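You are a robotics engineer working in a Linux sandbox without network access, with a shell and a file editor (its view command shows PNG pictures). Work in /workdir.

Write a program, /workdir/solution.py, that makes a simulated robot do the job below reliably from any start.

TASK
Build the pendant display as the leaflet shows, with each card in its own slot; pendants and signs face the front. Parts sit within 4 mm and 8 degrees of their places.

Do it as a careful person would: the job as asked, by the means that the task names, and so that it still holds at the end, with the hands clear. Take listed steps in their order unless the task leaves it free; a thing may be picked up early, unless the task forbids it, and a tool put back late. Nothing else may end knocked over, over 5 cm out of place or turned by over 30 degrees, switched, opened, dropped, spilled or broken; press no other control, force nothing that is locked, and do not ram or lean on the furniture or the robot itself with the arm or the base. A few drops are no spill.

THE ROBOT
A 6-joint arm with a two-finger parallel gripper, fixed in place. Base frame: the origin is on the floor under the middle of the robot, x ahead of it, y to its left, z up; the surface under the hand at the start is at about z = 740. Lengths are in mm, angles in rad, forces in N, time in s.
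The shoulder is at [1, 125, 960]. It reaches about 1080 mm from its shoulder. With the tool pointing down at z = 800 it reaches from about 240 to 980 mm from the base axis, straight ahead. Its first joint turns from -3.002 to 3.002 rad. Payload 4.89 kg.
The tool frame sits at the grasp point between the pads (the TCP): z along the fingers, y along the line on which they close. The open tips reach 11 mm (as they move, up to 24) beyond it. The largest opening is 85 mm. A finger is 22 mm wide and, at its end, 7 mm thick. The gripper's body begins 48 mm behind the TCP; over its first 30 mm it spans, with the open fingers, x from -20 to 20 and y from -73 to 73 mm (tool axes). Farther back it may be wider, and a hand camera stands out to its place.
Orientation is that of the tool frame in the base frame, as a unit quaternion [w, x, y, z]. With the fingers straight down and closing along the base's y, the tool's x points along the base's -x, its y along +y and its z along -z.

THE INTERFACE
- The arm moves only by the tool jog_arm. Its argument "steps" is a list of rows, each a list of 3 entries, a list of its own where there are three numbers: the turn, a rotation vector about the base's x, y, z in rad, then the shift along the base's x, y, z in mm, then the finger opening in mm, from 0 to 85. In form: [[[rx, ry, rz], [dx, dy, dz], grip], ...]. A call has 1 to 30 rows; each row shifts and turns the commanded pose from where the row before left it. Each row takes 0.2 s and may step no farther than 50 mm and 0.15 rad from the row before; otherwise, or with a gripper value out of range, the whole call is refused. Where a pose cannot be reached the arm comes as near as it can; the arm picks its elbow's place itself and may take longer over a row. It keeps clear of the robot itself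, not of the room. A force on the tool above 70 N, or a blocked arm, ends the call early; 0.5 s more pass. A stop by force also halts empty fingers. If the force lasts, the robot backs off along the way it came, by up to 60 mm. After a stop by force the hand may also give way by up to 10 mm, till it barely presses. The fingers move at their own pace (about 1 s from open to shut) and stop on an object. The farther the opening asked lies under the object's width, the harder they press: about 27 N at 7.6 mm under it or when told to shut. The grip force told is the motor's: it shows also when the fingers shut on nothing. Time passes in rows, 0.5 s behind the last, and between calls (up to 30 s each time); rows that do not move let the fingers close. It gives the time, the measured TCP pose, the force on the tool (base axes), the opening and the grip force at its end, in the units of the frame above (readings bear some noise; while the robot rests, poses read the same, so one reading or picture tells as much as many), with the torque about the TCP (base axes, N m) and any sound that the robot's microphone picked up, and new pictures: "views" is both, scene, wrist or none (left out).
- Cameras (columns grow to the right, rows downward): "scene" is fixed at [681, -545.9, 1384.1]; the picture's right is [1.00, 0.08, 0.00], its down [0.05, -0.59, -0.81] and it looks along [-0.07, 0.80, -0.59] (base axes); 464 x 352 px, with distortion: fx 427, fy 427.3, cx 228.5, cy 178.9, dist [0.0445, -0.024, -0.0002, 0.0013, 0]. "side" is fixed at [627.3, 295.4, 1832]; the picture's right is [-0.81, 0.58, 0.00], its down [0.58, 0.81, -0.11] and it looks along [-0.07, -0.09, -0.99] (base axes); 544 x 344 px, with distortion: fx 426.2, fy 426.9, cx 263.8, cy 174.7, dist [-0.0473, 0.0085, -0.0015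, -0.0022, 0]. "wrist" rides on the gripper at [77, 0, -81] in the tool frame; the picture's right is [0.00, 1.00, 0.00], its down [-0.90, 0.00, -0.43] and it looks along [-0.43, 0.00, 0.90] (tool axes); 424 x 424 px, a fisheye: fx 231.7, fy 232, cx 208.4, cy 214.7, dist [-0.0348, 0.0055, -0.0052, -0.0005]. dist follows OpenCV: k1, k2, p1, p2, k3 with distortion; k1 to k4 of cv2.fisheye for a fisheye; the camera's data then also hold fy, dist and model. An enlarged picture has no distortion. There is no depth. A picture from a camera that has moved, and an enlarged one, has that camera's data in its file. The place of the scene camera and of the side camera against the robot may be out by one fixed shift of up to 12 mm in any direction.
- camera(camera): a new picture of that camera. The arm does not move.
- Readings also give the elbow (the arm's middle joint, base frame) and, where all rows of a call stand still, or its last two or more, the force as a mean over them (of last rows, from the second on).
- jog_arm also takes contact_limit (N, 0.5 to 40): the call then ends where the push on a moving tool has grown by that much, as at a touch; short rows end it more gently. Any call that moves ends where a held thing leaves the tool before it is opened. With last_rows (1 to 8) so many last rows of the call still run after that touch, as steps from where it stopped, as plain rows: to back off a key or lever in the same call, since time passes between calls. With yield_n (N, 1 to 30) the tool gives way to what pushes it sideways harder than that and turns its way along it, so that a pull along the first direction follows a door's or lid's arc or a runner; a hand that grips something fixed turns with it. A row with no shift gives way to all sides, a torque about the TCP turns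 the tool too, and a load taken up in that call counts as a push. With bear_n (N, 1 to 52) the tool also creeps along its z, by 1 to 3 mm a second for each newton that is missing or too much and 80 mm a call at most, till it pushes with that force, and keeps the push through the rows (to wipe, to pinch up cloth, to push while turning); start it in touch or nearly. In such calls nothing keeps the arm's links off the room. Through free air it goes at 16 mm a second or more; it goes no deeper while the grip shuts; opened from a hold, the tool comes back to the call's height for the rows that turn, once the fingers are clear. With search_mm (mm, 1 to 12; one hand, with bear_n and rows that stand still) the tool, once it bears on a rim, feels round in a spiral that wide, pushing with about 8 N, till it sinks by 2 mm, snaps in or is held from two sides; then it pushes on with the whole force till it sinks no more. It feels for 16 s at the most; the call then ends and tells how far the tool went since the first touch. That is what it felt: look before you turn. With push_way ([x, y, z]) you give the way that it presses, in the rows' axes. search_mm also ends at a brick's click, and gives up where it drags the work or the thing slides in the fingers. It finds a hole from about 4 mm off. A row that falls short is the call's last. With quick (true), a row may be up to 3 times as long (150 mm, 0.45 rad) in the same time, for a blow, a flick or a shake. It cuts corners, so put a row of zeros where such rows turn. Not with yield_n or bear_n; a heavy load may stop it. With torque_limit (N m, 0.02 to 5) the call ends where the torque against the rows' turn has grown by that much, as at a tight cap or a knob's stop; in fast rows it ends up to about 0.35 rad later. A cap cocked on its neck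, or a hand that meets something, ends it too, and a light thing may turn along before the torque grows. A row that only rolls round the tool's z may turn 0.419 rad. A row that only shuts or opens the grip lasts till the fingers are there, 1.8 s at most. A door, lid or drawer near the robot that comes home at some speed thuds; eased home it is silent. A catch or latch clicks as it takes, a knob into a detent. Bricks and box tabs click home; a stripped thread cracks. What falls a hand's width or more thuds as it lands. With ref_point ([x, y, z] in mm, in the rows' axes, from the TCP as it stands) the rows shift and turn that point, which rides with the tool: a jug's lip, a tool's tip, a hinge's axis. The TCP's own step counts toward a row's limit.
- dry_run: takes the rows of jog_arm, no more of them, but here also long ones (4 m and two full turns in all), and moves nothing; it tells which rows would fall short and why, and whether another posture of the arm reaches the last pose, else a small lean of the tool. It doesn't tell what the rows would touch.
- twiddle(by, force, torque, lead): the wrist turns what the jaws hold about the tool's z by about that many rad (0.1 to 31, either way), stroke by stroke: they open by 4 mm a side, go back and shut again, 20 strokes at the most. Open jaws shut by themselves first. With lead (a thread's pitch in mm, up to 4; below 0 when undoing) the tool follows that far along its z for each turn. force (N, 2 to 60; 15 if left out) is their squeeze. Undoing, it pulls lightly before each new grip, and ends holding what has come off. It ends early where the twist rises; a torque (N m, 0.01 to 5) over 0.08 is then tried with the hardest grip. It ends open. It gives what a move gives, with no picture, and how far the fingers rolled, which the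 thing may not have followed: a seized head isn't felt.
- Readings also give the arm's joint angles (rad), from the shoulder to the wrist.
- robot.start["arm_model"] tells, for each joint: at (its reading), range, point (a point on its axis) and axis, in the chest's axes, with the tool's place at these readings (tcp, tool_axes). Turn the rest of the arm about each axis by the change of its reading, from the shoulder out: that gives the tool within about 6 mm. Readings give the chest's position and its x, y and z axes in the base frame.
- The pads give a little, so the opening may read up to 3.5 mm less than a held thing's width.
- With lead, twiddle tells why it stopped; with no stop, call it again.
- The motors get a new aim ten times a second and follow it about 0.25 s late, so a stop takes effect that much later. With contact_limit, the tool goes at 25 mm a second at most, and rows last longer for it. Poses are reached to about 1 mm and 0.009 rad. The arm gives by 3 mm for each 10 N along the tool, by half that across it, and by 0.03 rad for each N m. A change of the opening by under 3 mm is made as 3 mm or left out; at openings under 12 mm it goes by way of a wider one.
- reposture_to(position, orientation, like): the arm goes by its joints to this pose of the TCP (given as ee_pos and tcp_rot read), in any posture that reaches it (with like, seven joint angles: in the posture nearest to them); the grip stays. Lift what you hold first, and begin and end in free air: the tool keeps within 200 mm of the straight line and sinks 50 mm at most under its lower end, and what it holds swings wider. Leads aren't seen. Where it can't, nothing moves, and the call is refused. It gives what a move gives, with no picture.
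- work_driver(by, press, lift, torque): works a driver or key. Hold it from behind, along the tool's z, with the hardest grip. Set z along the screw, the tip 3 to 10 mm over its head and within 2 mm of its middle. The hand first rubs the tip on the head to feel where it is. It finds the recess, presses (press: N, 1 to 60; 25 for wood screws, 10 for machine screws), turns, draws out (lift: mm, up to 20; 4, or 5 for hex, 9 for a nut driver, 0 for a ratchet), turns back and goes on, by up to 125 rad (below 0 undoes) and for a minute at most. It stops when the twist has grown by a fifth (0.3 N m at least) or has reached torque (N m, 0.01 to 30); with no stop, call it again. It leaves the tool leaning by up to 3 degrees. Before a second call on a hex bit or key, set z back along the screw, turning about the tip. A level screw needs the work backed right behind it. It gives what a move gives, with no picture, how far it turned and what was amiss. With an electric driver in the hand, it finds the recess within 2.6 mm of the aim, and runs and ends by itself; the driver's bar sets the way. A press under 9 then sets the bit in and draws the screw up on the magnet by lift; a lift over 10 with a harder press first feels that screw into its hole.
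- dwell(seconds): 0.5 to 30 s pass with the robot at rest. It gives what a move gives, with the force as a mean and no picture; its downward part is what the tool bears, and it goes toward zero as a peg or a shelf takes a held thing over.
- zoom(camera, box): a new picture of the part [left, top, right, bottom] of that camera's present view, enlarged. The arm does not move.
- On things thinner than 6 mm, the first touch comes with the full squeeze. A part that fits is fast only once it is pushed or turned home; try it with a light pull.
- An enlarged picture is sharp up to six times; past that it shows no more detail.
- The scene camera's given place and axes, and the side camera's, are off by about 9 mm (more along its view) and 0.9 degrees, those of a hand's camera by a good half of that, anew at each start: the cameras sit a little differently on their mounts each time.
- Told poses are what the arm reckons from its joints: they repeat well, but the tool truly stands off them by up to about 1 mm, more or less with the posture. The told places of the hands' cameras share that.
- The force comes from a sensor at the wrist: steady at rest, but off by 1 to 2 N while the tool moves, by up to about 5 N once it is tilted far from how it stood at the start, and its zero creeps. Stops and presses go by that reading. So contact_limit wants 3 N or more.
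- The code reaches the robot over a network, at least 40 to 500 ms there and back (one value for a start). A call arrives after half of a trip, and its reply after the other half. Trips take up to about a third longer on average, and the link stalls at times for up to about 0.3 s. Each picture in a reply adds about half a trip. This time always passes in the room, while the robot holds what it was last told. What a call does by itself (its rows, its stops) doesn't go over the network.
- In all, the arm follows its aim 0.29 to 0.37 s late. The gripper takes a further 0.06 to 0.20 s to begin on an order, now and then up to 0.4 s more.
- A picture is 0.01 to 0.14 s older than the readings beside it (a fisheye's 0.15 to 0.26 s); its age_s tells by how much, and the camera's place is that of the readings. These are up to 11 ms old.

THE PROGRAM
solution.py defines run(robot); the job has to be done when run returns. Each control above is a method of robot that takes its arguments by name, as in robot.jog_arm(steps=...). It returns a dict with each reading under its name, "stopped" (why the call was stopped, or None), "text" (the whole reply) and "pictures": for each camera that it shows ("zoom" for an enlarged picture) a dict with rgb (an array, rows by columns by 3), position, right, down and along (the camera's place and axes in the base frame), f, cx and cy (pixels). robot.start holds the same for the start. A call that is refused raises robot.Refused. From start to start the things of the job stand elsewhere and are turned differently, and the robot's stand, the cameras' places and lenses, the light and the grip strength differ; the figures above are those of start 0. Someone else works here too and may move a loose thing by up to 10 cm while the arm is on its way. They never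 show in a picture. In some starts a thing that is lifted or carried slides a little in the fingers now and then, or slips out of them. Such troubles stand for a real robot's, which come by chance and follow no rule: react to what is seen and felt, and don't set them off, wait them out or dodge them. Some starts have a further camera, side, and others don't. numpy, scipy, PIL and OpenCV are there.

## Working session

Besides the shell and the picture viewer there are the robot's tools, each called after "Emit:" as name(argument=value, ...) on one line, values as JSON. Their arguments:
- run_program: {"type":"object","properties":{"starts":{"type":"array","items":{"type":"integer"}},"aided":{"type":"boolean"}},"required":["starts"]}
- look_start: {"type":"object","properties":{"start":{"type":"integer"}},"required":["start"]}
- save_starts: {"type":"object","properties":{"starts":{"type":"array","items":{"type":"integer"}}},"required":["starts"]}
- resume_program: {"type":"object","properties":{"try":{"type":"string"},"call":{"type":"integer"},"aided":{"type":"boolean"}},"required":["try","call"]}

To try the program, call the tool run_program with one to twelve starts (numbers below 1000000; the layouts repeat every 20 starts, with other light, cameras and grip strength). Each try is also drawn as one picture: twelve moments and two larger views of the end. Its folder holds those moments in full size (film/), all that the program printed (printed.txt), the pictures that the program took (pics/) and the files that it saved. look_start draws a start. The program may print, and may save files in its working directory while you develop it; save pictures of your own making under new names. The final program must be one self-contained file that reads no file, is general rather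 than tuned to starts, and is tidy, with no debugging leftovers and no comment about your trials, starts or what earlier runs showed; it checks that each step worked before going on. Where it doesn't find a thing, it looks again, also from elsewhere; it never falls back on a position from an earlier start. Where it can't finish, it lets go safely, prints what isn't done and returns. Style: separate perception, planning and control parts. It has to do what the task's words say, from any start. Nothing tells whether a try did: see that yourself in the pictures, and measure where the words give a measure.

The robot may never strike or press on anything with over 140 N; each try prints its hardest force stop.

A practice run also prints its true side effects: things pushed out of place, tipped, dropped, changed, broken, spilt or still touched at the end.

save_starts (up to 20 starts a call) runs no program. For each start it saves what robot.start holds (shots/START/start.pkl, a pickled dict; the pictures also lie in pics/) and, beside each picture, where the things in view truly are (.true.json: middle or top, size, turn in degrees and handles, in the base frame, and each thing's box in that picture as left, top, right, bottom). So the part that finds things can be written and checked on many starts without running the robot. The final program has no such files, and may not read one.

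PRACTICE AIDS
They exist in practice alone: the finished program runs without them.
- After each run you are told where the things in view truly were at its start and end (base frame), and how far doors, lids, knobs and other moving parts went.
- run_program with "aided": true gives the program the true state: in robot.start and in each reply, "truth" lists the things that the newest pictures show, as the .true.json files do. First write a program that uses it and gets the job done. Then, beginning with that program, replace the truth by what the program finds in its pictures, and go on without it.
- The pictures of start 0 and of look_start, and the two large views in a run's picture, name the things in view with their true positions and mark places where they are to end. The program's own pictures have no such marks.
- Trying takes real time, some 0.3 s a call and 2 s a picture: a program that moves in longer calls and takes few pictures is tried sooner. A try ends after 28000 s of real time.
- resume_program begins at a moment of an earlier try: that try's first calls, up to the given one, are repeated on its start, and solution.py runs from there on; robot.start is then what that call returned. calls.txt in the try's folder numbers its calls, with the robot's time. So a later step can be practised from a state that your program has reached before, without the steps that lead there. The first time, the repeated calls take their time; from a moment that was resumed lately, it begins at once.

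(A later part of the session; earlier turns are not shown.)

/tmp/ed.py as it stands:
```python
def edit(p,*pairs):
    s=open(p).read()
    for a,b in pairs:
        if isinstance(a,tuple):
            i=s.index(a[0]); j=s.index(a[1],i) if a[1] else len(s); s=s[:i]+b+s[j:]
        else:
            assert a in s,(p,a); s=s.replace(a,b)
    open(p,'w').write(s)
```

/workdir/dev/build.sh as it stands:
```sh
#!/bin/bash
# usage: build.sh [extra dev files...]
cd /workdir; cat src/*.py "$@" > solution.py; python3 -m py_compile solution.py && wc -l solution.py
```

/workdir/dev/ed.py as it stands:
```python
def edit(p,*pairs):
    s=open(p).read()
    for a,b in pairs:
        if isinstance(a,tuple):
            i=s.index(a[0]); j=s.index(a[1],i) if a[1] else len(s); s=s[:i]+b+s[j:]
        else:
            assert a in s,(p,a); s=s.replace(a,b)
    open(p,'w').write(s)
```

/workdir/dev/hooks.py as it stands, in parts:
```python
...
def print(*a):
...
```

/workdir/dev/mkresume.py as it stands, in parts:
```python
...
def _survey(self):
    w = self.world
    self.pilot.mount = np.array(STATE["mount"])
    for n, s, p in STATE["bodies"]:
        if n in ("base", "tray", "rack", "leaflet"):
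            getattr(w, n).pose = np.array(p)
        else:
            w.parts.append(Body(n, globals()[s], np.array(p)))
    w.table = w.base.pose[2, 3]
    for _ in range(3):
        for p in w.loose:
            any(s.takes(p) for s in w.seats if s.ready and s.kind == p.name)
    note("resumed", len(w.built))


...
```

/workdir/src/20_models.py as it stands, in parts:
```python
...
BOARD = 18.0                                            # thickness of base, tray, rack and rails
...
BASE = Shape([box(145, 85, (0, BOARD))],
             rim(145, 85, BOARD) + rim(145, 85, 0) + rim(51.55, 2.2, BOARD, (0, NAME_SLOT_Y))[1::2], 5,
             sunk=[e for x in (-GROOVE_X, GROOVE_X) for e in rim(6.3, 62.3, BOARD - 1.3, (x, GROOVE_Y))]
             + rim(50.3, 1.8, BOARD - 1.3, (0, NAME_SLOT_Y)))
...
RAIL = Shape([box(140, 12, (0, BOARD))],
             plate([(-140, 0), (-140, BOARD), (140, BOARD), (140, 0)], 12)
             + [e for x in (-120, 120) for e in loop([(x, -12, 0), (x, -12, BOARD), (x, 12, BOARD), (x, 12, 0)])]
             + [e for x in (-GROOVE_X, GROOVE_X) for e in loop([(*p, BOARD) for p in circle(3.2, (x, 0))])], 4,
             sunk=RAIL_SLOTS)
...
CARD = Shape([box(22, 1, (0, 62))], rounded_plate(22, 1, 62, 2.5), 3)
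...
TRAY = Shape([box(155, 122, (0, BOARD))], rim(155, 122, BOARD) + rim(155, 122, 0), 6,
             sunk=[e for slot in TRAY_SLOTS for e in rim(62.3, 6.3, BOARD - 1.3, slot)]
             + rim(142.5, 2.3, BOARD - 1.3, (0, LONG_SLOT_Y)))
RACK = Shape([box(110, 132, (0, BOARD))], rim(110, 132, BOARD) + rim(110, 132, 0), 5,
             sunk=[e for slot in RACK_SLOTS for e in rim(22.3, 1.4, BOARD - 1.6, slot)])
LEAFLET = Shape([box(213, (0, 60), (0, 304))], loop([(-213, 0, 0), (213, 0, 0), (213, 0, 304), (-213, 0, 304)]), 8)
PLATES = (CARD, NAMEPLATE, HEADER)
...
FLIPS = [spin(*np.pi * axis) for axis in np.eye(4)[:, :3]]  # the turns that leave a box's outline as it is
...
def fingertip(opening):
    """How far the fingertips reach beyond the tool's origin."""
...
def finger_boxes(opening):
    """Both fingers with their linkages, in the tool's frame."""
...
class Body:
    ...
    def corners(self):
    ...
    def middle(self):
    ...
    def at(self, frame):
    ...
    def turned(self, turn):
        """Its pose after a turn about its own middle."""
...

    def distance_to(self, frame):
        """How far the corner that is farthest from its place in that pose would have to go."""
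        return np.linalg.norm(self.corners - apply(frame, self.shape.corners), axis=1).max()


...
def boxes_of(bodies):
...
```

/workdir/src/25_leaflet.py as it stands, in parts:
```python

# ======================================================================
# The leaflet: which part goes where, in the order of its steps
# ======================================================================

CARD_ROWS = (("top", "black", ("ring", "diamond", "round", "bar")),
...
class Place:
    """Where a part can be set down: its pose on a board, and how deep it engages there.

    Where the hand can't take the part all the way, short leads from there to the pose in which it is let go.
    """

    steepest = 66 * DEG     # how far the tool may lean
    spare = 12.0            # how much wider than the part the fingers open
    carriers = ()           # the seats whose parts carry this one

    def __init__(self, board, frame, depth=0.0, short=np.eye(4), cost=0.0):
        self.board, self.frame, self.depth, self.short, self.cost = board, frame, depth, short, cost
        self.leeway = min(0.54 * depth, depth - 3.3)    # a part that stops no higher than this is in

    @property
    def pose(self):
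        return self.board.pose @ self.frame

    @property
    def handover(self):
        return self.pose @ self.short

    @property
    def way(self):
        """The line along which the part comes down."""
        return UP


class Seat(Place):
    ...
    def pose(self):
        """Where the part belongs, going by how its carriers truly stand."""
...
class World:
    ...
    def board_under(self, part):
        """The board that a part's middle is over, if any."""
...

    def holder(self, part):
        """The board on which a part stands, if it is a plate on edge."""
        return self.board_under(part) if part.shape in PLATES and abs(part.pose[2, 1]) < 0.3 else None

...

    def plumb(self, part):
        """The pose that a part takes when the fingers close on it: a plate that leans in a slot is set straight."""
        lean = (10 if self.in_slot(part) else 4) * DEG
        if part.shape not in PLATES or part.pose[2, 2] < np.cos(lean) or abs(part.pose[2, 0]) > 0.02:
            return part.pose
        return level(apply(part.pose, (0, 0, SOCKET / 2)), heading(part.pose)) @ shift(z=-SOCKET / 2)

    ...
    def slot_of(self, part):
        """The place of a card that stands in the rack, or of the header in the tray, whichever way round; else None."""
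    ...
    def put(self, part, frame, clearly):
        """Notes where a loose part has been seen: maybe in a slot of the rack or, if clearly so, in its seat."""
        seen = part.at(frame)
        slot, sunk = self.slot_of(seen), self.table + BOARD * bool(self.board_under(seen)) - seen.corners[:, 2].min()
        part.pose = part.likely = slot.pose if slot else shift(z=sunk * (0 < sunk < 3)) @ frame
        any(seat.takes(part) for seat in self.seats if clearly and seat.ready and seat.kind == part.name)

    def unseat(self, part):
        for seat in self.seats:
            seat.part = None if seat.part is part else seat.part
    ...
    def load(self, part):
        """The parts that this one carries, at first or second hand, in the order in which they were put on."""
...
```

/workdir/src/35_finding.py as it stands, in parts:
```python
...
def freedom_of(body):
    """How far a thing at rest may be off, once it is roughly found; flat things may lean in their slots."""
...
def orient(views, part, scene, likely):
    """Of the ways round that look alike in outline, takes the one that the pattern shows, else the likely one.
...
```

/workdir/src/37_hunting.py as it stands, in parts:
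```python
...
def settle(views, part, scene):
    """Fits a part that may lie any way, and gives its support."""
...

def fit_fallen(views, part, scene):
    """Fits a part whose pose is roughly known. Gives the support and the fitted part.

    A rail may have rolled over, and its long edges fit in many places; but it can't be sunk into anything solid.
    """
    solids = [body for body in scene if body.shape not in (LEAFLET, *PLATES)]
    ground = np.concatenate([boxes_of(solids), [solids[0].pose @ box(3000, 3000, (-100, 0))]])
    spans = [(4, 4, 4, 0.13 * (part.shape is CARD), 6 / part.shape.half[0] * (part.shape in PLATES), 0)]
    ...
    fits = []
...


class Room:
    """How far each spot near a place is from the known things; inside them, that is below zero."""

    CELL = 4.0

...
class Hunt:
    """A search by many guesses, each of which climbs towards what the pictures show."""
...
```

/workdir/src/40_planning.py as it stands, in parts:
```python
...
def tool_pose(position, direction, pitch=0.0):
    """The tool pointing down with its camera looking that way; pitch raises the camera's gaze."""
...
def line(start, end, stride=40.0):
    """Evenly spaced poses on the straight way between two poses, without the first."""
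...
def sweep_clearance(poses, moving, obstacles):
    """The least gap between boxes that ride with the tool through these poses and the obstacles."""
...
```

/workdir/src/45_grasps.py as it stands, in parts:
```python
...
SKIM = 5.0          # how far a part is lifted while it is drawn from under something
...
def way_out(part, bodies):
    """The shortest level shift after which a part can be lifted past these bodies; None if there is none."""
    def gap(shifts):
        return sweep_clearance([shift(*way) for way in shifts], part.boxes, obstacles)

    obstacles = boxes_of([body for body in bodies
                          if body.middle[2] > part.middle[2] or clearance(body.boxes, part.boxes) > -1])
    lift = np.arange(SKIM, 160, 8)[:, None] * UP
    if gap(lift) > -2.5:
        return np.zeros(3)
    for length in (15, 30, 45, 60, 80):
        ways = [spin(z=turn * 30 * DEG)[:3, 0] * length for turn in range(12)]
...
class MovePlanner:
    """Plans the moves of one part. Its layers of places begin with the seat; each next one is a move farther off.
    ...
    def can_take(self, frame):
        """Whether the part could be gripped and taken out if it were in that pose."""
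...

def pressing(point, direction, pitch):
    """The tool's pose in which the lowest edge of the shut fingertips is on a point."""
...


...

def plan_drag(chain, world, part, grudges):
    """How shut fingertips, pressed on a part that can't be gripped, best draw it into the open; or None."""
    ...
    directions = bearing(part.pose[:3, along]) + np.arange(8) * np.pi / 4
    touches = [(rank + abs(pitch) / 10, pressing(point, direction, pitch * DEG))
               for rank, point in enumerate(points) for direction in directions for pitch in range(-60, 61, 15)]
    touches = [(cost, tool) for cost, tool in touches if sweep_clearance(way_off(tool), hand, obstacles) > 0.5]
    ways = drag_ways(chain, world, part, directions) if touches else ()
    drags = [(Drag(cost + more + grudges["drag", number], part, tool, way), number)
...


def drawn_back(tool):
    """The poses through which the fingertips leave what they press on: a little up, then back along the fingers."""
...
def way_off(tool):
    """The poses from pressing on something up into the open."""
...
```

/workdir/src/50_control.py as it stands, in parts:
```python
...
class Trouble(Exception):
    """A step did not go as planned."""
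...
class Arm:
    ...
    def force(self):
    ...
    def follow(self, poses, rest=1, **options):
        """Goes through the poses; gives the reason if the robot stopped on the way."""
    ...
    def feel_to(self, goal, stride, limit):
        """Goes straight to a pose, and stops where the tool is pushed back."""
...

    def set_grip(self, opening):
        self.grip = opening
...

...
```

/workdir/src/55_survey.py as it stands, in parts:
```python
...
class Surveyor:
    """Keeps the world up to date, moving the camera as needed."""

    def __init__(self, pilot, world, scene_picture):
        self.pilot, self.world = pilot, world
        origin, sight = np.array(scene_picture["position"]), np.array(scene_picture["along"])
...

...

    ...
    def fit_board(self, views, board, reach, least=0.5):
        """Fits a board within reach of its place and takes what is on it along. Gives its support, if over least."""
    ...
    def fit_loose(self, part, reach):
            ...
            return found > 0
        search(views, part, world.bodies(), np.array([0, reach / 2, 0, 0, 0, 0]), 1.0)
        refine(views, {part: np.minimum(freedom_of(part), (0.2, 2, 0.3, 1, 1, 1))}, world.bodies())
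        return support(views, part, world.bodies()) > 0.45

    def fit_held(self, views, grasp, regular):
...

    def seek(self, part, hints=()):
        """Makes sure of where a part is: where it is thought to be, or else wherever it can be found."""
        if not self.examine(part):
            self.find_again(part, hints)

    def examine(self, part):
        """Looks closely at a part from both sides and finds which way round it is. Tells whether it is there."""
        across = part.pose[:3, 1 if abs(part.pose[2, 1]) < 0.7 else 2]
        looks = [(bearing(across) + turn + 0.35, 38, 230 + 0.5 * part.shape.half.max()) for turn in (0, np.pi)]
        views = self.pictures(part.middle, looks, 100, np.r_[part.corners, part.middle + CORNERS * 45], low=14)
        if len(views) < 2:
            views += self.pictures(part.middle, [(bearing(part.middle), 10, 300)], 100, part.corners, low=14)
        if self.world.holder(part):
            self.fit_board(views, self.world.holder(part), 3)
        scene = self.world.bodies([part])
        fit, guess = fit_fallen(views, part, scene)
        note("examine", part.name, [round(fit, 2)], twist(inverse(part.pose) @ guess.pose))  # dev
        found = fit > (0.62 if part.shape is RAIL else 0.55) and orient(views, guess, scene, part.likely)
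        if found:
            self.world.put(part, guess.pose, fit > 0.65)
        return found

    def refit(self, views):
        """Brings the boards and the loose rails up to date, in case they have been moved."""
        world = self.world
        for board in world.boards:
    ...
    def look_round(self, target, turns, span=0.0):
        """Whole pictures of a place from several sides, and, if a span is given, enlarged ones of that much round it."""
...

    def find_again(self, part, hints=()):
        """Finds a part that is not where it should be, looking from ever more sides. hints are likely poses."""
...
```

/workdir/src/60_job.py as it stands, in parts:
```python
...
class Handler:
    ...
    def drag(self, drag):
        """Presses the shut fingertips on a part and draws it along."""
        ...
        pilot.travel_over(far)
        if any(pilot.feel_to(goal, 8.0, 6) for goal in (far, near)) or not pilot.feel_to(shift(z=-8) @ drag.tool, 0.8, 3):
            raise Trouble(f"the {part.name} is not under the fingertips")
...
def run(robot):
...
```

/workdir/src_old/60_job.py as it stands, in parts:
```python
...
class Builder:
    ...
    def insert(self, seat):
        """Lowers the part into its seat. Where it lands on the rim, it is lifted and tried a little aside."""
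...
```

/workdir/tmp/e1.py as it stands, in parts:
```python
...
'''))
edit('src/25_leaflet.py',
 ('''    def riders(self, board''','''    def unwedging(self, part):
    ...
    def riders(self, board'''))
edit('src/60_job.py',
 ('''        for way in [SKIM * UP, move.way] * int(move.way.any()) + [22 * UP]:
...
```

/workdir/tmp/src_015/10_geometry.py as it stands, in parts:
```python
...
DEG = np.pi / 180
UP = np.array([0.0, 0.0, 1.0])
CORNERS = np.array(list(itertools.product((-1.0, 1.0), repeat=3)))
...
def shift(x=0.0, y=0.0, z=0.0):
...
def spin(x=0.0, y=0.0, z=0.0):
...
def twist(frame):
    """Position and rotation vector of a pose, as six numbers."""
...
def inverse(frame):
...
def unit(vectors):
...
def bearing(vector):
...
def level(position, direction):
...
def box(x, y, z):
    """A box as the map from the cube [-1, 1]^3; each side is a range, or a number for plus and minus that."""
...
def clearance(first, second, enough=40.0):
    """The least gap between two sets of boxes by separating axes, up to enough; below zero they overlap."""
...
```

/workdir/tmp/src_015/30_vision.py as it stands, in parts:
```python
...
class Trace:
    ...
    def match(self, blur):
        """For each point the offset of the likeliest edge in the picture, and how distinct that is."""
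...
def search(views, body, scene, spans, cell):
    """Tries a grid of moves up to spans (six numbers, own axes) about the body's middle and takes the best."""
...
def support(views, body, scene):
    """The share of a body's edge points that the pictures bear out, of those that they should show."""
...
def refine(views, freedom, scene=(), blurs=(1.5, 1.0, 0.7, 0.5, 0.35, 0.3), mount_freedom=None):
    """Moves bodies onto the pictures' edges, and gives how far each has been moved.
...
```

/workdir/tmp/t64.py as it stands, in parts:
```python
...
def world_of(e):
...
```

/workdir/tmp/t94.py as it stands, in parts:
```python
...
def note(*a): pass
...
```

```bash
cd /workdir; rm -rf bak_src_024; cp -r src bak_src_024; cat > tmp/e3.py <<'EOF'
import sys; sys.path.insert(0,'dev')
from ed import edit
edit('src/20_models.py',
 ('''    def distance_to(self, frame):''','''    @property
    def slope(self):
        """How far its front and back are from lying level."""
        return np.arccos(min(abs(self.pose[2, 1]), 1))

    @property
    def flattened(self):
        """Its pose after the least turn about its middle that lays its front and back level."""
        axis = unit(np.cross(self.pose[:3, 1], UP)) * np.copysign(1, self.pose[2, 1])
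        return self.turned(spin(*self.slope * axis @ self.pose[:3, :3]))

    def distance_to(self, frame):'''))
edit('src/25_leaflet.py',
 (('''    def holder(self, part):''','''    def plumb(self, part):'''),'''    def sunk(self, part):
        """How far a part reaches below the top of the table or the board that its middle is over."""
        return self.table + BOARD * bool(self.board_under(part)) - part.corners[:, 2].min()

    def laid_down(self, part):
        """The pose of a part that has come to rest on the table or a board; a plate falls flat."""
        frame = part.flattened if part.shape in PLATES else part.pose
        return shift(z=self.sunk(part.at(frame))) @ frame

    def holder(self, part):
        """The board on which a part stands, if it is a plate on edge."""
        return self.board_under(part) if part.shape in PLATES and part.slope > 72 * DEG else None

    def in_slot(self, part):
        """Whether a part stands in a slot of a board or a rail."""
        slotted = [body for body in self.bodies([part]) if body in self.boards or body.shape is RAIL]
        return part.shape is not RAIL and part.slope > 60 * DEG and clearance(part.boxes, boxes_of(slotted)) < -3.5

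'''),
 ('''        seen = part.at(frame)
        slot, sunk = self.slot_of(seen), self.table + BOARD * bool(self.board_under(seen)) - seen.corners[:, 2].min()
        part.pose = part.likely = slot.pose if slot else shift(z=sunk * (0 < sunk < 3)) @ frame
''','''        seen = part.at(frame)
        if part.shape in PLATES and seen.slope < 3 * DEG:
            seen.pose = seen.flattened
        slot, sunk = self.slot_of(seen), self.sunk(seen)
        amiss = 0 < sunk < (3 if seen.slope > 60 * DEG else 5)
        part.pose = part.likely = slot.pose if slot else shift(z=sunk * amiss) @ seen.pose
'''))
edit('src/37_hunting.py',
 (('def fit_fallen(','class Room:'),'''def fit_fallen(views, part, scene, lying):
    """Fits a part whose pose is roughly known. Gives the support and the fitted part.

    A rail may have rolled over, and a low plate may truly be in the pose lying, or beside it. Their long edges fit in
    many places, but they can't be sunk into anything solid.
    """
    solids = [body for body in scene if body.shape not in (LEAFLET, *PLATES)]
    ground = np.concatenate([boxes_of(solids), [solids[0].pose @ box(3000, 3000, (-100, 0))]])
    low, tilt = part.shape in PLATES and part.slope < 60 * DEG, 6 / part.shape.half[0] * (part.shape in PLATES)
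    starts = [(part.pose, (4, 4, 4, 0.13 * (part.shape is CARD), tilt, 0))] + [(lying, (16, 2, 20, 0, 2 * tilt, 0))] * low
    if part.shape is RAIL:
        starts = [(part.turned(spin(x=quarter * np.pi / 2)), span)
                  for span in ((4, 4, 4, 0, 0, 0), (4, 10, 10, 0.27, 0.03, 0)) for quarter in range(4)]
    fits = []
    for frame, span in starts:
        guess = part.at(frame)
        search(views, guess, scene, np.array(span), 2.0)
        fit = settle(views, guess, scene)
        fits.append((fit + 0.05 * min(clearance(guess.boxes, ground) + 3, 0) * (low or part.shape is RAIL), guess))
    return max(fits, key=lambda fit: fit[0])


'''))
edit('src/45_grasps.py',
 ('''    def gap(shifts):
        return sweep_clearance([shift(*way) for way in shifts], part.boxes, obstacles)

    obstacles = boxes_of([body for body in bodies
                          if body.middle[2] > part.middle[2] or clearance(body.boxes, part.boxes) > -1])
    lift = np.arange(SKIM, 160, 8)[:, None] * UP
    if gap(lift) > -2.5:
        return np.zeros(3)
''','''    def gap(shifts, ignored=()):
        obstacles = boxes_of([body for body in bodies if body.shape not in ignored])
        return sweep_clearance([shift(*way) for way in shifts], part.boxes, obstacles)

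    bodies = [body for body in bodies if body.middle[2] > part.middle[2] or clearance(body.boxes, part.boxes) > -1]
    lift = np.arange(SKIM, 160, 8)[:, None] * UP
    if gap(lift, (BASE, TRAY, RACK)) > -2.5:
        return np.zeros(3)
'''),
 (('def pressing(','def plan_drag('),'''def pressing(part, point, direction, pitch):
    """The tool's pose in which the shut fingertips touch a part, with their lowest edge over a point on it."""
    tool = tool_pose(point, direction, pitch)
    tool = tool @ shift(x=9 * np.sign(np.round(tool[2, 0], 3)), z=-fingertip(0))
    while clearance(tool @ finger_boxes(0), part.boxes) < -2:
        tool = shift(z=2) @ tool
    return tool


def drag_ways(chain, world, part, directions):
    """Level shifts of a part, best to where it can be gripped, else towards the open: cost, direction's number, shift."""
    def gap(shifts):
        return sweep_clearance([shift(*way) for way in shifts], part.boxes, planner.obstacles)

    def openness(way):
        return gap([way + height * UP for height in (25, 50, 75)])

    planner = MovePlanner(chain, world, part, None, None, ())
    snug = min(gap([3 * UP]), 0) - 1
    for (number, direction), length in itertools.product(enumerate(directions), (14, 30, 55, 80, 110)):
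        way = spin(z=direction)[:3, 0] * length
        if gap([way * share + 3 * UP for share in np.linspace(0.15, 1, 7)]) >= snug:
            end, beyond = (part.at(shift(*share * way) @ part.pose) for share in (1, 1 + 4 / length))
            falls = bool(world.board_under(part)) and not world.board_under(beyond)
            rest = world.laid_down(end) if falls or part.shape in PLATES else end.pose
            gain, settles = openness(way) - openness(0), clearance(rest @ part.shape.boxes, planner.obstacles) > -3
            cost = length / 20 - gain / 2 + 8 * falls + 4 * (length < 20)
            if settles and planner.can_take(rest):
                yield cost, number, way
            elif gain > 4 and not falls:
                yield cost + 40, number, way
            elif gain > -2 and length > 20 and part.shape in PLATES:
                yield cost + 80, number, way


'''),
 ('''    touches = [(rank + abs(pitch) / 10, pressing(point, direction, pitch * DEG))
               for rank, point in enumerate(points) for direction in directions for pitch in range(-60, 61, 15)]
    touches = [(cost, tool) for cost, tool in touches if sweep_clearance(way_off(tool), hand, obstacles) > 0.5]
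''','''    touches = []
    for (rank, point), direction, pitch in itertools.product(enumerate(points), directions, range(-60, 61, 15)):
        tool = pressing(part, point, direction, pitch * DEG)
        if sweep_clearance(way_off(tool), hand, obstacles) > 0.5:
            room = clearance(tool @ hand[len(finger_boxes(0)):], obstacles)
            touches.append((rank + abs(pitch) / 10 + max(15 - room, 0), tool))
'''))
edit('src/55_survey.py',
 ('''    """Keeps the world up to date, moving the camera as needed."""
''','''    """Keeps the world up to date, moving the camera as needed."""

    CLEAR = 0.67    # a part with less support than this may truly be somewhere else
'''),
 ('''        search(views, part, world.bodies(), np.array([0, reach / 2, 0, 0, 0, 0]), 1.0)
        refine(views, {part: np.minimum(freedom_of(part), (0.2, 2, 0.3, 1, 1, 1))}, world.bodies())
        return support(views, part, world.bodies()) > 0.45
''','''        guess, scene = part.at(part.pose), world.bodies([part])
        search(views, guess, scene, np.array([0, reach / 2, 0, 0, 0, 0]), 1.0)
        refine(views, {guess: np.minimum(freedom_of(part), (0.2, 2, 0.3, 1, 1, 1))}, scene)
        if support(views, guess, scene) < 0.45:
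            return found > 0 and world.in_slot(part)
        part.pose = guess.pose
        return True
'''),
 (('''    def seek(self''','''    def refit('''),'''    def seek(self, part, hints=()):
        """Makes sure of where a part is: where it is thought to be, or else wherever it can be found."""
        fit = self.examine(part)
        if fit < self.CLEAR:
            self.find_again(part, hints, fit)

    def examine(self, part):
        """Looks closely at a part from both sides and finds which way round it is. Gives its support, if it is there."""
        world = self.world
        across = part.pose[:3, 1 if part.slope > 45 * DEG else 2]
        looks = [(bearing(across) + turn + 0.35, 38, 230 + 0.5 * part.shape.half.max()) for turn in (0, np.pi)]
        views = self.pictures(part.middle, looks, 100, np.r_[part.corners, part.middle + CORNERS * 45], low=14)
        if len(views) < 2:
            views += self.pictures(part.middle, [(bearing(part.middle), 10, 300)], 100, part.corners, low=14)
        if world.holder(part):
            self.fit_board(views, world.holder(part), 3)
        scene = world.bodies([part])
        fit, guess = fit_fallen(views, part, scene, world.laid_down(part))
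        note("examine", part.name, [round(fit, 2)], twist(inverse(part.pose) @ guess.pose))  # dev
        if fit < (0.62 if part.shape is RAIL else 0.55) or not orient(views, guess, scene, part.likely):
            return 0.0
        world.put(part, guess.pose, fit >= self.CLEAR)
        return fit

'''),
 (('''    def find_again(self''',None),'''    def find_again(self, part, hints=(), fit=0.0):
        """Finds a part that is not where it should be, looking from ever more sides. hints are likely poses.

        fit is its support where it is thought to be. A doubtful find stands if a round of looks brings no better one.
        """
        last, views = part.at(part.likely if part.pose is None else part.pose), []
        best, tried = (fit, last.pose), []
        for spread, turns in ((60, ((-100, 30), (0, 0), (0, 35), (100, 30))), (90, ((-50, 40), (50, 40), (180, 20))),
                              (140, ((-140, 35), (140, 35), (20, 10)))):
            part.pose = None
            whole, enlarged = self.look_round(last.middle, turns, 1.3 * spread * (part.shape.half.max() < 100))
            views = views[-2:] + whole
            for pictures, reach in ((enlarged, 0.7 * spread), (views, spread), (views, 0)):
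                if len(pictures) < 2:
                    continue
                part.pose = None
                if reach:
                    guesses = Hunt(pictures, last, self.world.bodies(), self.world.table, reach).run(hints)
                guess = next((g for g in guesses if all(g.distance_to(frame) > 10 for frame in tried)), guesses[0])
                part.pose, part.likely = guess.pose, last.pose
                fit = self.examine(part)
                if fit >= self.CLEAR:
                    return
                best = max(best, (fit, part.pose), key=lambda pair: pair[0])
                tried += map(guess.turned, FLIPS)
            if best[0]:
                return self.world.put(part, best[1], False)
        part.pose = None
'''))
edit('src/60_job.py',
 (('''        if any(pilot.feel_to(goal, 8.0, 6) for goal in (far, near))''','''

# ======================================================================
# The job'''),'''        blocked = any(pilot.feel_to(goal, 8.0, 6) for goal in (far, near))
        unloaded = pilot.force[2]
        if blocked or not pilot.feel_to(shift(z=-8) @ drag.tool, 0.8, 3):
            raise Trouble(f"the {part.name} is not under the fingertips")
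        start = pilot.tool
        note("drag", unloaded, pilot.force, twist(inverse(drag.tool) @ pilot.tool))  # dev
        pilot.press_along(drag.way, max(unloaded + 4, 1))
        note("dragged", pilot.force, (pilot.tool - start)[:3, 3], drag.way)  # dev
        part.pose = shift(*(pilot.tool - start)[:2, 3]) @ part.pose
        if pilot.tool[2, 3] < start[2, 3] - 4:
            part.pose = pilot.world.laid_down(part)
        pilot.follow(drawn_back(pilot.aim))
'''))
edit('src/50_control.py',
 ('''    def set_grip(self, opening):''','''    def press_along(self, way, force):
        """Makes a level shift while it keeps pressing down with that force, as the sensor reads it."""
        poses = [self.aim] * 3 + line(self.aim, shift(*way) @ self.aim, 2.5)
        self.follow(poses, bear_n=float(force), push_way=[0, 0, -1], contact_limit=15)
        self.aim = self.tool

    def set_grip(self, opening):'''))
EOF
python3 tmp/e3.py && python3 tmp/t94.py
```

```text
black bar card [-1.032 97.655  2.979 -1.499  0.64  -0.661] [ 0.023 -1.    -0.02 ] 0.25555924443017375 -3.598440400978447 in_slot False
move 18.15789400904921 0.14060211181640625
way_out [0. 0. 0.]
drag (np.float64(-4.945382339182435), array([  2.882, -29.861,   0.   ])) 2.0492489337921143
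1 2
[(np.float64(4.6), 0, np.float64(14.0)), (np.float64(-2.1), 0, np.float64(30.0)), (np.float64(-5.2), 0, np.float64(55.0)), (np.float64(-3.9), 0, np.float64(80.0)), (np.float64(-2.4), 0, np.float64(110.0)), (np.float64(4.2), 1, np.float64(14.0)), (np.float64(-6.4), 1, np.float64(30.0)), (np.float64(-5.2), 1, np.float64(55.0)), (np.float64(3.3), 1, np.float64(80.0)), (np.float64(4.5), 2, np.float64(14.0)), (np.float64(-3.1), 2, np.float64(30.0)), (np.float64(0.1), 2, np.float64(55.0)), (np.float64(4.7), 3, np.float64(14.0)), (np.float64(1.5), 3, np.float64(30.0)), (np.float64(2.7), 3, np.float64(55.0)), (np.float64(3.9), 3, np.float64(80.0)), (np.float64(86.2), 3, np.float64(110.0)), (np.float64(4.7), 7, np.float64(14.0))]
nameplate [  -2.124 -109.311   -1.97    -0.802   -0.001   -0.001] [ 0.001 -0.719  0.695] -3.1034307453720658 0.9591122804010013 in_slot False
move None 2.8508541584014893
way_out [0. 0. 0.]
drag (np.float64(0.019665920387442526), array([-21.026,  21.399,   0.   ])) 5.777653694152832
1 0
[(np.float64(81.5), 0, np.float64(30.0)), (np.float64(82.7), 0, np.float64(55.0)), (np.float64(84.0), 0, np.float64(80.0)), (np.float64(85.5), 0, np.float64(110.0)), (np.float64(81.5), 4, np.float64(30.0)), (np.float64(82.8), 4, np.float64(55.0)), (np.float64(84.0), 4, np.float64(80.0)), (np.float64(80.0), 5, np.float64(30.0)), (np.float64(1.3), 5, np.float64(55.0)), (np.float64(0.0), 6, np.float64(30.0)), (np.float64(83.5), 6, np.float64(55.0)), (np.float64(80.0), 7, np.float64(30.0)), (np.float64(1.3), 7, np.float64(55.0))]
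```

```bash
cd /workdir; cat > tmp/t96.py <<'EOF'
exec(open('/workdir/tmp/t90.py').read().split("if __name__=='__main__':\n  for d in sys.argv[1:]:\n    L=pickle")[0])
import re
def note(*a): pass
for d in sys.argv[1:]:
    L=pickle.load(open(d+'/log.pkl','rb')); lines=open(d+'/notes.txt').read().split('\n'); n=0; t=time.time()
    for j,l in enumerate(lines):
        m=re.match(r'\[\d+\|(\d+)\] examine (.*?) \[\((\d\.\d+)\)\] \[(.*)\]',l)
        if not m or m[2] in('rail','side'): continue
        i=int(m[1]); es=[dict(L[k]) for k in (i-1,i)]
        for e in es: e['rgb']=cv2.imdecode(e['rgb'],1)
        w=world_of(es[1]); ps=[p for p in w.parts if p.name==m[2]]
        if not ps or ps[0].slope>60*DEG: continue
        p=ps[0]; v=[vw(e) for e in es]; tw=np.array(m[4].split(),float); old=p.pose@pose(tw[:3],tw[3:])
        sc=w.bodies([p]); f,g=fit_fallen(v,p,sc,w.laid_down(p)); n+=1
        if abs(f-float(m[3]))>0.04 or g.distance_to(old)>2.5: print(d[5:],i,m[2],m[3],'->%.2f'%f,'moved %.1f'%g.distance_to(old),'sunk %.1f slope %.0f'%(w.sunk(g),g.slope/DEG))
    print(d,n,'%.0fs'%(time.time()-t),flush=True)
EOF
(timeout 570 python3 tmp/t96.py runs/024_start52 runs/024_start50 runs/024_start48 runs/024_start55 runs/018_start21 runs/023_start12 runs/021_start1 > tmp/o1.txt 2>&1 &  timeout 570 python3 tmp/t96.py runs/021_start10 runs/021_start5 runs/020_start3 runs/020_start7 runs/020_start15 > tmp/o2.txt 2>&1; wait); cat tmp/o1.txt tmp/o2.txt
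```

```text
Traceback (most recent call last):
  File "/workdir/tmp/t96.py", line 14, in <module>
    sc=w.bodies([p]); f,g=fit_fallen(v,p,sc,w.laid_down(p)); n+=1
                          ~~~~~~~~~~^^^^^^^^^^^^^^^^^^^^^^^
  File "/workdir/src/37_hunting.py", line 61, in fit_fallen
    starts = [(part.pose, (4, 4, 4, 0.13 * (part.shape is CARD), tilt, 0))] + [(lying, (16, 2, 20, 0, 2 * tilt, 0))] * low
                                                                              ~~~~~~~~~~~~~~~~~~~~~~~~~~~~~~~~~~~~~~~^~~~~
TypeError: can't multiply sequence by non-int of type 'numpy.bool'
Traceback (most recent call last):
  File "/workdir/tmp/t96.py", line 14, in <module>
    sc=w.bodies([p]); f,g=fit_fallen(v,p,sc,w.laid_down(p)); n+=1
                          ~~~~~~~~~~^^^^^^^^^^^^^^^^^^^^^^^
  File "/workdir/src/37_hunting.py", line 61, in fit_fallen
    starts = [(part.pose, (4, 4, 4, 0.13 * (part.shape is CARD), tilt, 0))] + [(lying, (16, 2, 20, 0, 2 * tilt, 0))] * low
                                                                              ~~~~~~~~~~~~~~~~~~~~~~~~~~~~~~~~~~~~~~~^~~~~
TypeError: can't multiply sequence by non-int of type 'numpy.bool'
```

```bash
cd /workdir; cat > tmp/e4.py <<'EOF'
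import sys; sys.path.insert(0,'dev')
from ed import edit
edit('src/37_hunting.py',
 ('''    starts = [(part.pose, (4, 4, 4, 0.13 * (part.shape is CARD), tilt, 0))] + [(lying, (16, 2, 20, 0, 2 * tilt, 0))] * low
    if part.shape is RAIL:''','''    starts = [(part.pose, (4, 4, 4, 0.13 * (part.shape is CARD), tilt, 0))]
    if low:
        starts.append((lying, (16, 2, 20, 0, 2 * tilt, 0)))
    elif part.shape is RAIL:'''))
EOF
python3 tmp/e4.py
(timeout 570 python3 tmp/t96.py runs/024_start52 runs/024_start50 runs/024_start48 runs/024_start55 runs/018_start21 runs/023_start12 runs/021_start1 > tmp/o1.txt 2>&1 &  timeout 570 python3 tmp/t96.py runs/021_start10 runs/021_start5 runs/020_start3 runs/020_start7 runs/020_start15 > tmp/o2.txt 2>&1; wait); cat tmp/o1.txt tmp/o2.txt
```

```text
024_start52 153 nameplate 0.6 ->0.93 moved 29.0 sunk 1.7 slope 1
024_start52 159 nameplate 0.55 ->0.92 moved 20.6 sunk 0.1 slope 1
024_start52 165 nameplate 0.57 ->0.92 moved 16.7 sunk -0.4 slope 1
024_start52 171 nameplate 0.43 ->0.91 moved 20.2 sunk -0.3 slope 1
024_start52 183 nameplate 0.22 ->0.35 moved 30.6 sunk 1.8 slope 14
runs/024_start52 7 3s
024_start50 119 black bar card 0.17 ->0.76 moved 41.7 sunk 0.9 slope 1
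runs/024_start50 4 2s
runs/024_start48 0 0s
runs/024_start55 0 0s
runs/018_start21 0 0s
runs/023_start12 6 3s
runs/021_start1 13 7s
021_start10 118 teal bar card 0.8 ->0.91 moved 4.1 sunk -1.9 slope 1
021_start10 124 teal bar card 0.3 ->0.83 moved 23.4 sunk -1.5 slope 3
021_start10 136 teal bar card 0.85 ->0.92 moved 4.2 sunk -1.6 slope 0
021_start10 142 teal bar card 0.85 ->0.90 moved 4.0 sunk -1.8 slope 0
021_start10 148 teal bar card 0.39 ->0.80 moved 19.8 sunk -0.2 slope 3
021_start10 171 teal bar card 0.1 ->0.08 moved 11.7 sunk -0.1 slope 2
runs/021_start10 16 8s
runs/021_start5 11 7s
020_start3 213 white ring card 0.15 ->0.30 moved 14.1 sunk -17.7 slope 2
runs/020_start3 6 4s
runs/020_start7 4 2s
runs/020_start15 3 2s
```

```bash
cd /workdir; python3 dev/mkresume.py runs/024_start52 564; dev/build.sh dev/hooks.py dev/resume.py
```

```text
2645 solution.py
```

Emit:
resume_program(try="024_start52", call=564)

```text
start 52: the program ran to its end; ended at 2053 s after 157 calls; force stops 0; side effects: none; picture: runs/025_start52/film.png
truly, at the start (base frame, mm): display base middle [561.0, 327.0, 749.0], turned -137.0 degrees; stepped side middle [322.0, 433.0, 810.0], turned -45.0 degrees; stepped side middle [430.0, 540.0, 810.0], turned -45.0 degrees; slotted rail middle [266.0, 597.0, 767.0], turned 45.0 degrees; slotted rail middle [303.0, 560.0, 767.0], turned 45.0 degrees; slotted rail middle [339.0, 523.0, 767.0], turned 45.0 degrees; header sign middle [412.0, 451.0, 773.0], turned -135.0 degrees; brass nameplate middle [683.0, 32.0, 773.0], turned -45.0 degrees; round pendant card middle [789.0, 137.0, 775.0], turned -45.0 degrees; bar pendant card middle [766.0, 13.0, 775.0], turned -45.0 degrees; ring pendant card middle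 [776.0, 225.0, 775.0], turned -45.0 degrees; diamond pendant card middle [753.0, 101.0, 775.0], turned -45.0 degrees; bar pendant card middle [665.0, 116.0, 775.0], turned -45.0 degrees; ring pendant card middle [877.0, 123.0, 775.0], turned -45.0 degrees; diamond pendant card middle [803.0, 50.0, 775.0], turned -45.0 degrees; round pendant card middle [702.0, 152.0, 775.0], turned -45.0 degrees
truly, at the end (base frame, mm): display base middle [568.0, 322.0, 749.0], turned -136.0 degrees; stepped side middle [486.0, 220.0, 814.0], turned -135.0 degrees; stepped side middle [672.0, 402.0, 814.0], turned -135.0 degrees; slotted rail middle [597.0, 293.0, 825.0], turned 45.0 degrees; slotted rail middle [572.0, 318.0, 803.0], turned 45.0 degrees; slotted rail middle [546.0, 343.0, 781.0], turned 44.0 degrees; header sign middle [616.0, 273.0, 879.0], turned -136.0 degrees; brass nameplate middle [520.0, 370.0, 764.0], turned -136.0 degrees; round pendant card middle [608.0, 409.0, 807.0], turned -136.0 degrees; bar pendant card middle [568.0, 363.0, 807.0], turned -136.0 degrees; ring pendant card middle [523.0, 323.0, 807.0], turned -135.0 degrees; diamond pendant card middle [483.0, 279.0, 807.0], turned -136.0 degrees; bar pendant card middle [637.0, 380.0, 829.0], turned -135.0 degrees; ring pendant card middle [591.0, 341.0, 829.0], turned -135.0 degrees; diamond pendant card middle [548.0, 299.0, 829.0], turned -135.0 degrees; round pendant card middle [505.0, 258.0, 829.0], turned -135.0 degrees
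The display is built.
```

```bash
cd /workdir; grep -E "MOVE|DRAG|drag|TROUBLE|FAILED|hunt|examine|resumed|SEATED name|STOP|touch|grip" runs/025_start52/notes.txt | cut -c1-165 | head -30; python3 dev/mkresume.py runs/024_start50 276; dev/build.sh dev/hooks.py dev/resume.py; python3 - <<'EOF'
import pickle
L=pickle.load(open('/workdir/runs/024_start50/log.pkl','rb')); e=[x for x in L if x['call']>276][0]
print(e['call'],[b[0] for b in e['bodies']])
EOF
```

```text
[0|-1] resumed 18
[0|-1] DRAG nameplate 0.019665920387442526 [501.102 392.554 778.314   2.908   1.189  -0.   ] [-21.026  21.399   0.   ]
[4|-1] STOP stopped in row 12: the force on the tool changed by as muc [-0.3  0.6  0.5]
[4|-1] drag 0.5 [-0.3  0.6  0.5] [ 0.113 -0.164 -1.398  0.006  0.002 -0.001]
[5|-1] dragged [ 2.7 -2.4  4.6] [-19.4  20.  -15.3] [-21.026  21.399   0.   ]
[12|1] examine nameplate [(0.41)] [ 0.183 -4.763 14.757 -0.157  0.001  0.002]
[25|9] hunt [((2.34), [501.0, 393.0, 751.0]), ((2.27), [500.0, 393.0, 752.0]), ((2.2), [503.0, 391.0, 743.0])]
[31|11] examine nameplate [(0.95)] [ 0.145 -0.619  0.041 -0.054  0.     0.002]
[31|11] DRAG nameplate 0.8862454937139326 [500.292 393.403 780.183   2.908   1.19   -0.   ] [ 0.47  54.998  0.   ]
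[37|11] STOP stopped in row 15: the force on the tool changed by as muc [-0.1  0.3  0.8]
[37|11] drag 0.5 [-0.1  0.3  0.8] [ 0.061 -1.278  1.774  0.005 -0.001  0.005]
[38|11] dragged [-0.3 -2.6  5.4] [  0.4  53.9 -14.3] [ 0.47  54.998  0.   ]
[45|13] examine nameplate [(0.21)] [16.864 -2.503  7.802 -0.143  0.002 -0.   ]
[58|21] hunt [((2.22), [501.0, 393.0, 751.0]), ((2.19), [501.0, 393.0, 751.0]), ((2.17), [500.0, 393.0, 753.0])]
[64|23] examine nameplate [(0.85)] [-0.071 -0.596 -1.095 -0.662  0.002 -0.   ]
[64|23] DRAG nameplate -7.556118386098797 [502.695 391.059 767.089   1.216   2.897  -0.   ] [-21.016  21.409   0.   ]
[69|23] STOP stopped in row 12: the force on the tool changed by as muc [0.1 0.2 0.9]
[69|23] drag 0.8 [0.1 0.2 0.9] [ 1.029  0.545 -0.186  0.003 -0.001  0.002]
[70|23] dragged [ 1.2 -2.4  4.9] [-21.6  20.9  -0.3] [-21.016  21.409   0.   ]
[77|25] examine nameplate [(0.81)] [ 1.277 -0.112  4.29   0.001 -0.021 -0.002]
[77|25] MOVE nameplate nameplate 19.3 Place [ -16.    -103.      54.       2.221   -0.       2.221] [ 16.499 -23.577  16.      0.729  -1.76   -1.76 ] 32.0 0.0
[85|27] STOP stopped in row 9: the force on the tool changed by as much [ 1.6  0.7 -0.6]
[85|27] touch 763.9726492351516 763.9726449541992 [ 1.6  0.7 -0.6]
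[87|27] grip 31.9 [ 1.9  0.7 -1.1]
[95|29] STOP stopped in row 20: the force on the tool changed by as muc [-0.3  0.2  0.9]
[102|31] examine nameplate [(0.77)] [ 0.492  0.534 -0.069  0.013  0.003 -0.008]
[102|31] MOVE nameplate nameplate 20.0 Place [ -85.    -103.       4.       0.       0.       3.142] [17.084 -0.    48.862 -2.902  0.     1.202] 3.0 0.0
[110|33] grip 2.9 [-0.9 -1.6  2.1]
[117|35] STOP stopped in row 22: the force on the tool changed by as muc [ 1.9  1.3 -0.5]
[124|37] examine nameplate [(0.86)] [ 1.091 -0.004 -1.86   0.065  0.002 -0.003]
2645 solution.py
281 ['base', 'tray', 'rack', 'leaflet', 'side', 'side', 'header', 'rail', 'rail', 'rail', 'teal bar card', 'black diamond card', 'white bar card', 'teal round card', 'white diamond card', 'teal diamond card', 'white round card', 'black round card', 'white ring card', 'black ring card', 'teal ring card', 'nameplate']
```

```bash
cd /workdir; python3 - <<'EOF'
import sys; sys.path.insert(0,'dev')
from ed import edit
edit('dev/mkresume.py',('    note("resumed"','    for p in w.loose:\n        if p.shape in PLATES and p.slope < 1:\n            w.put(p, p.pose, False)\n    note("resumed"'))
EOF
python3 dev/mkresume.py runs/024_start50 297; dev/build.sh dev/hooks.py dev/resume.py
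```

```text
2648 solution.py
```

Emit:
resume_program(try="024_start50", call=297)

```text
start 50: the program ran to its end; ended at 1518 s after 271 calls; force stops 0; side effects: none; picture: runs/026_start50/film.png
truly, at the start (base frame, mm): display base middle [596.0, 350.0, 749.0], turned -172.0 degrees; stepped side middle [358.0, 468.0, 810.0], turned -45.0 degrees; stepped side middle [465.0, 576.0, 810.0], turned -45.0 degrees; slotted rail middle [301.0, 632.0, 767.0], turned 45.0 degrees; slotted rail middle [338.0, 595.0, 767.0], turned 45.0 degrees; slotted rail middle [435.0, 433.0, 752.0], turned -135.0 degrees; header sign middle [447.0, 486.0, 773.0], turned -135.0 degrees; brass nameplate middle [717.0, 66.0, 773.0], turned -45.0 degrees; round pendant card middle [823.0, 172.0, 775.0], turned -45.0 degrees; bar pendant card middle [801.0, 48.0, 775.0], turned -45.0 degrees; ring pendant card middle [809.0, 261.0, 775.0], turned -45.0 degrees; diamond pendant card middle [787.0, 136.0, 775.0], turned -45.0 degrees; bar pendant card middle [699.0, 150.0, 775.0], turned -45.0 degrees; ring pendant card middle [911.0, 159.0, 775.0], turned -45.0 degrees; diamond pendant card middle [838.0, 85.0, 775.0], turned -45.0 degrees; round pendant card middle [735.0, 187.0, 775.0], turned -45.0 degrees
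truly, at the end (base frame, mm): display base middle [596.0, 350.0, 749.0], turned -172.0 degrees; stepped side middle [728.0, 353.0, 814.0], turned -172.0 degrees; stepped side middle [470.0, 317.0, 814.0], turned -172.0 degrees; slotted rail middle [597.0, 345.0, 803.0], turned 8.0 degrees; slotted rail middle [592.0, 381.0, 781.0], turned 8.0 degrees; slotted rail middle [603.0, 309.0, 825.0], turned -172.0 degrees; header sign middle [607.0, 281.0, 879.0], turned -172.0 degrees; brass nameplate middle [587.0, 418.0, 764.0], turned -172.0 degrees; round pendant card middle [681.0, 397.0, 807.0], turned -172.0 degrees; bar pendant card middle [622.0, 385.0, 807.0], turned -172.0 degrees; ring pendant card middle [562.0, 376.0, 807.0], turned -172.0 degrees; diamond pendant card middle [503.0, 371.0, 807.0], turned -172.0 degrees; bar pendant card middle [687.0, 359.0, 829.0], turned -172.0 degrees; ring pendant card middle [626.0, 350.0, 829.0], turned -172.0 degrees; diamond pendant card middle [567.0, 343.0, 829.0], turned -172.0 degrees; round pendant card middle [508.0, 336.0, 829.0], turned -172.0 degrees
The display is built.
```

```bash
cd /workdir; grep -E "MOVE|DRAG|drag|TROUBLE|FAILED|hunt|examine|resumed|touch|grip" runs/026_start50/notes.txt | cut -c1-165 | head -5; printf '\nCHANCE.update(side=0.25, rail=0.25, card=0.25, header=0.7, nameplate=1)\nLATE = 0.6\n' > dev/mix.py; dev/build.sh dev/hooks.py dev/inject.py dev/mix.py
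```

```text
[0|-1] resumed 8
[0|-1] MOVE black bar card black bar card 17.8 Seat [90. 41. 80.  0.  0.  0.] [  0.    -23.051  49.473  -1.76    1.76    0.729] 44 0.0
[8|1] touch 762.2866253024135 762.2874177088644 [-1.5  4.6  0.2]
[10|1] grip 44.0 [-1.8  4.1 -0.8]
[22|4] MOVE teal bar card teal bar card 0.2 Seat [-90.   5.  58.   0.   0.   0.] [-0.     0.    74.124  0.     3.142  0.   ] 2.0 0.0
2642 solution.py
```

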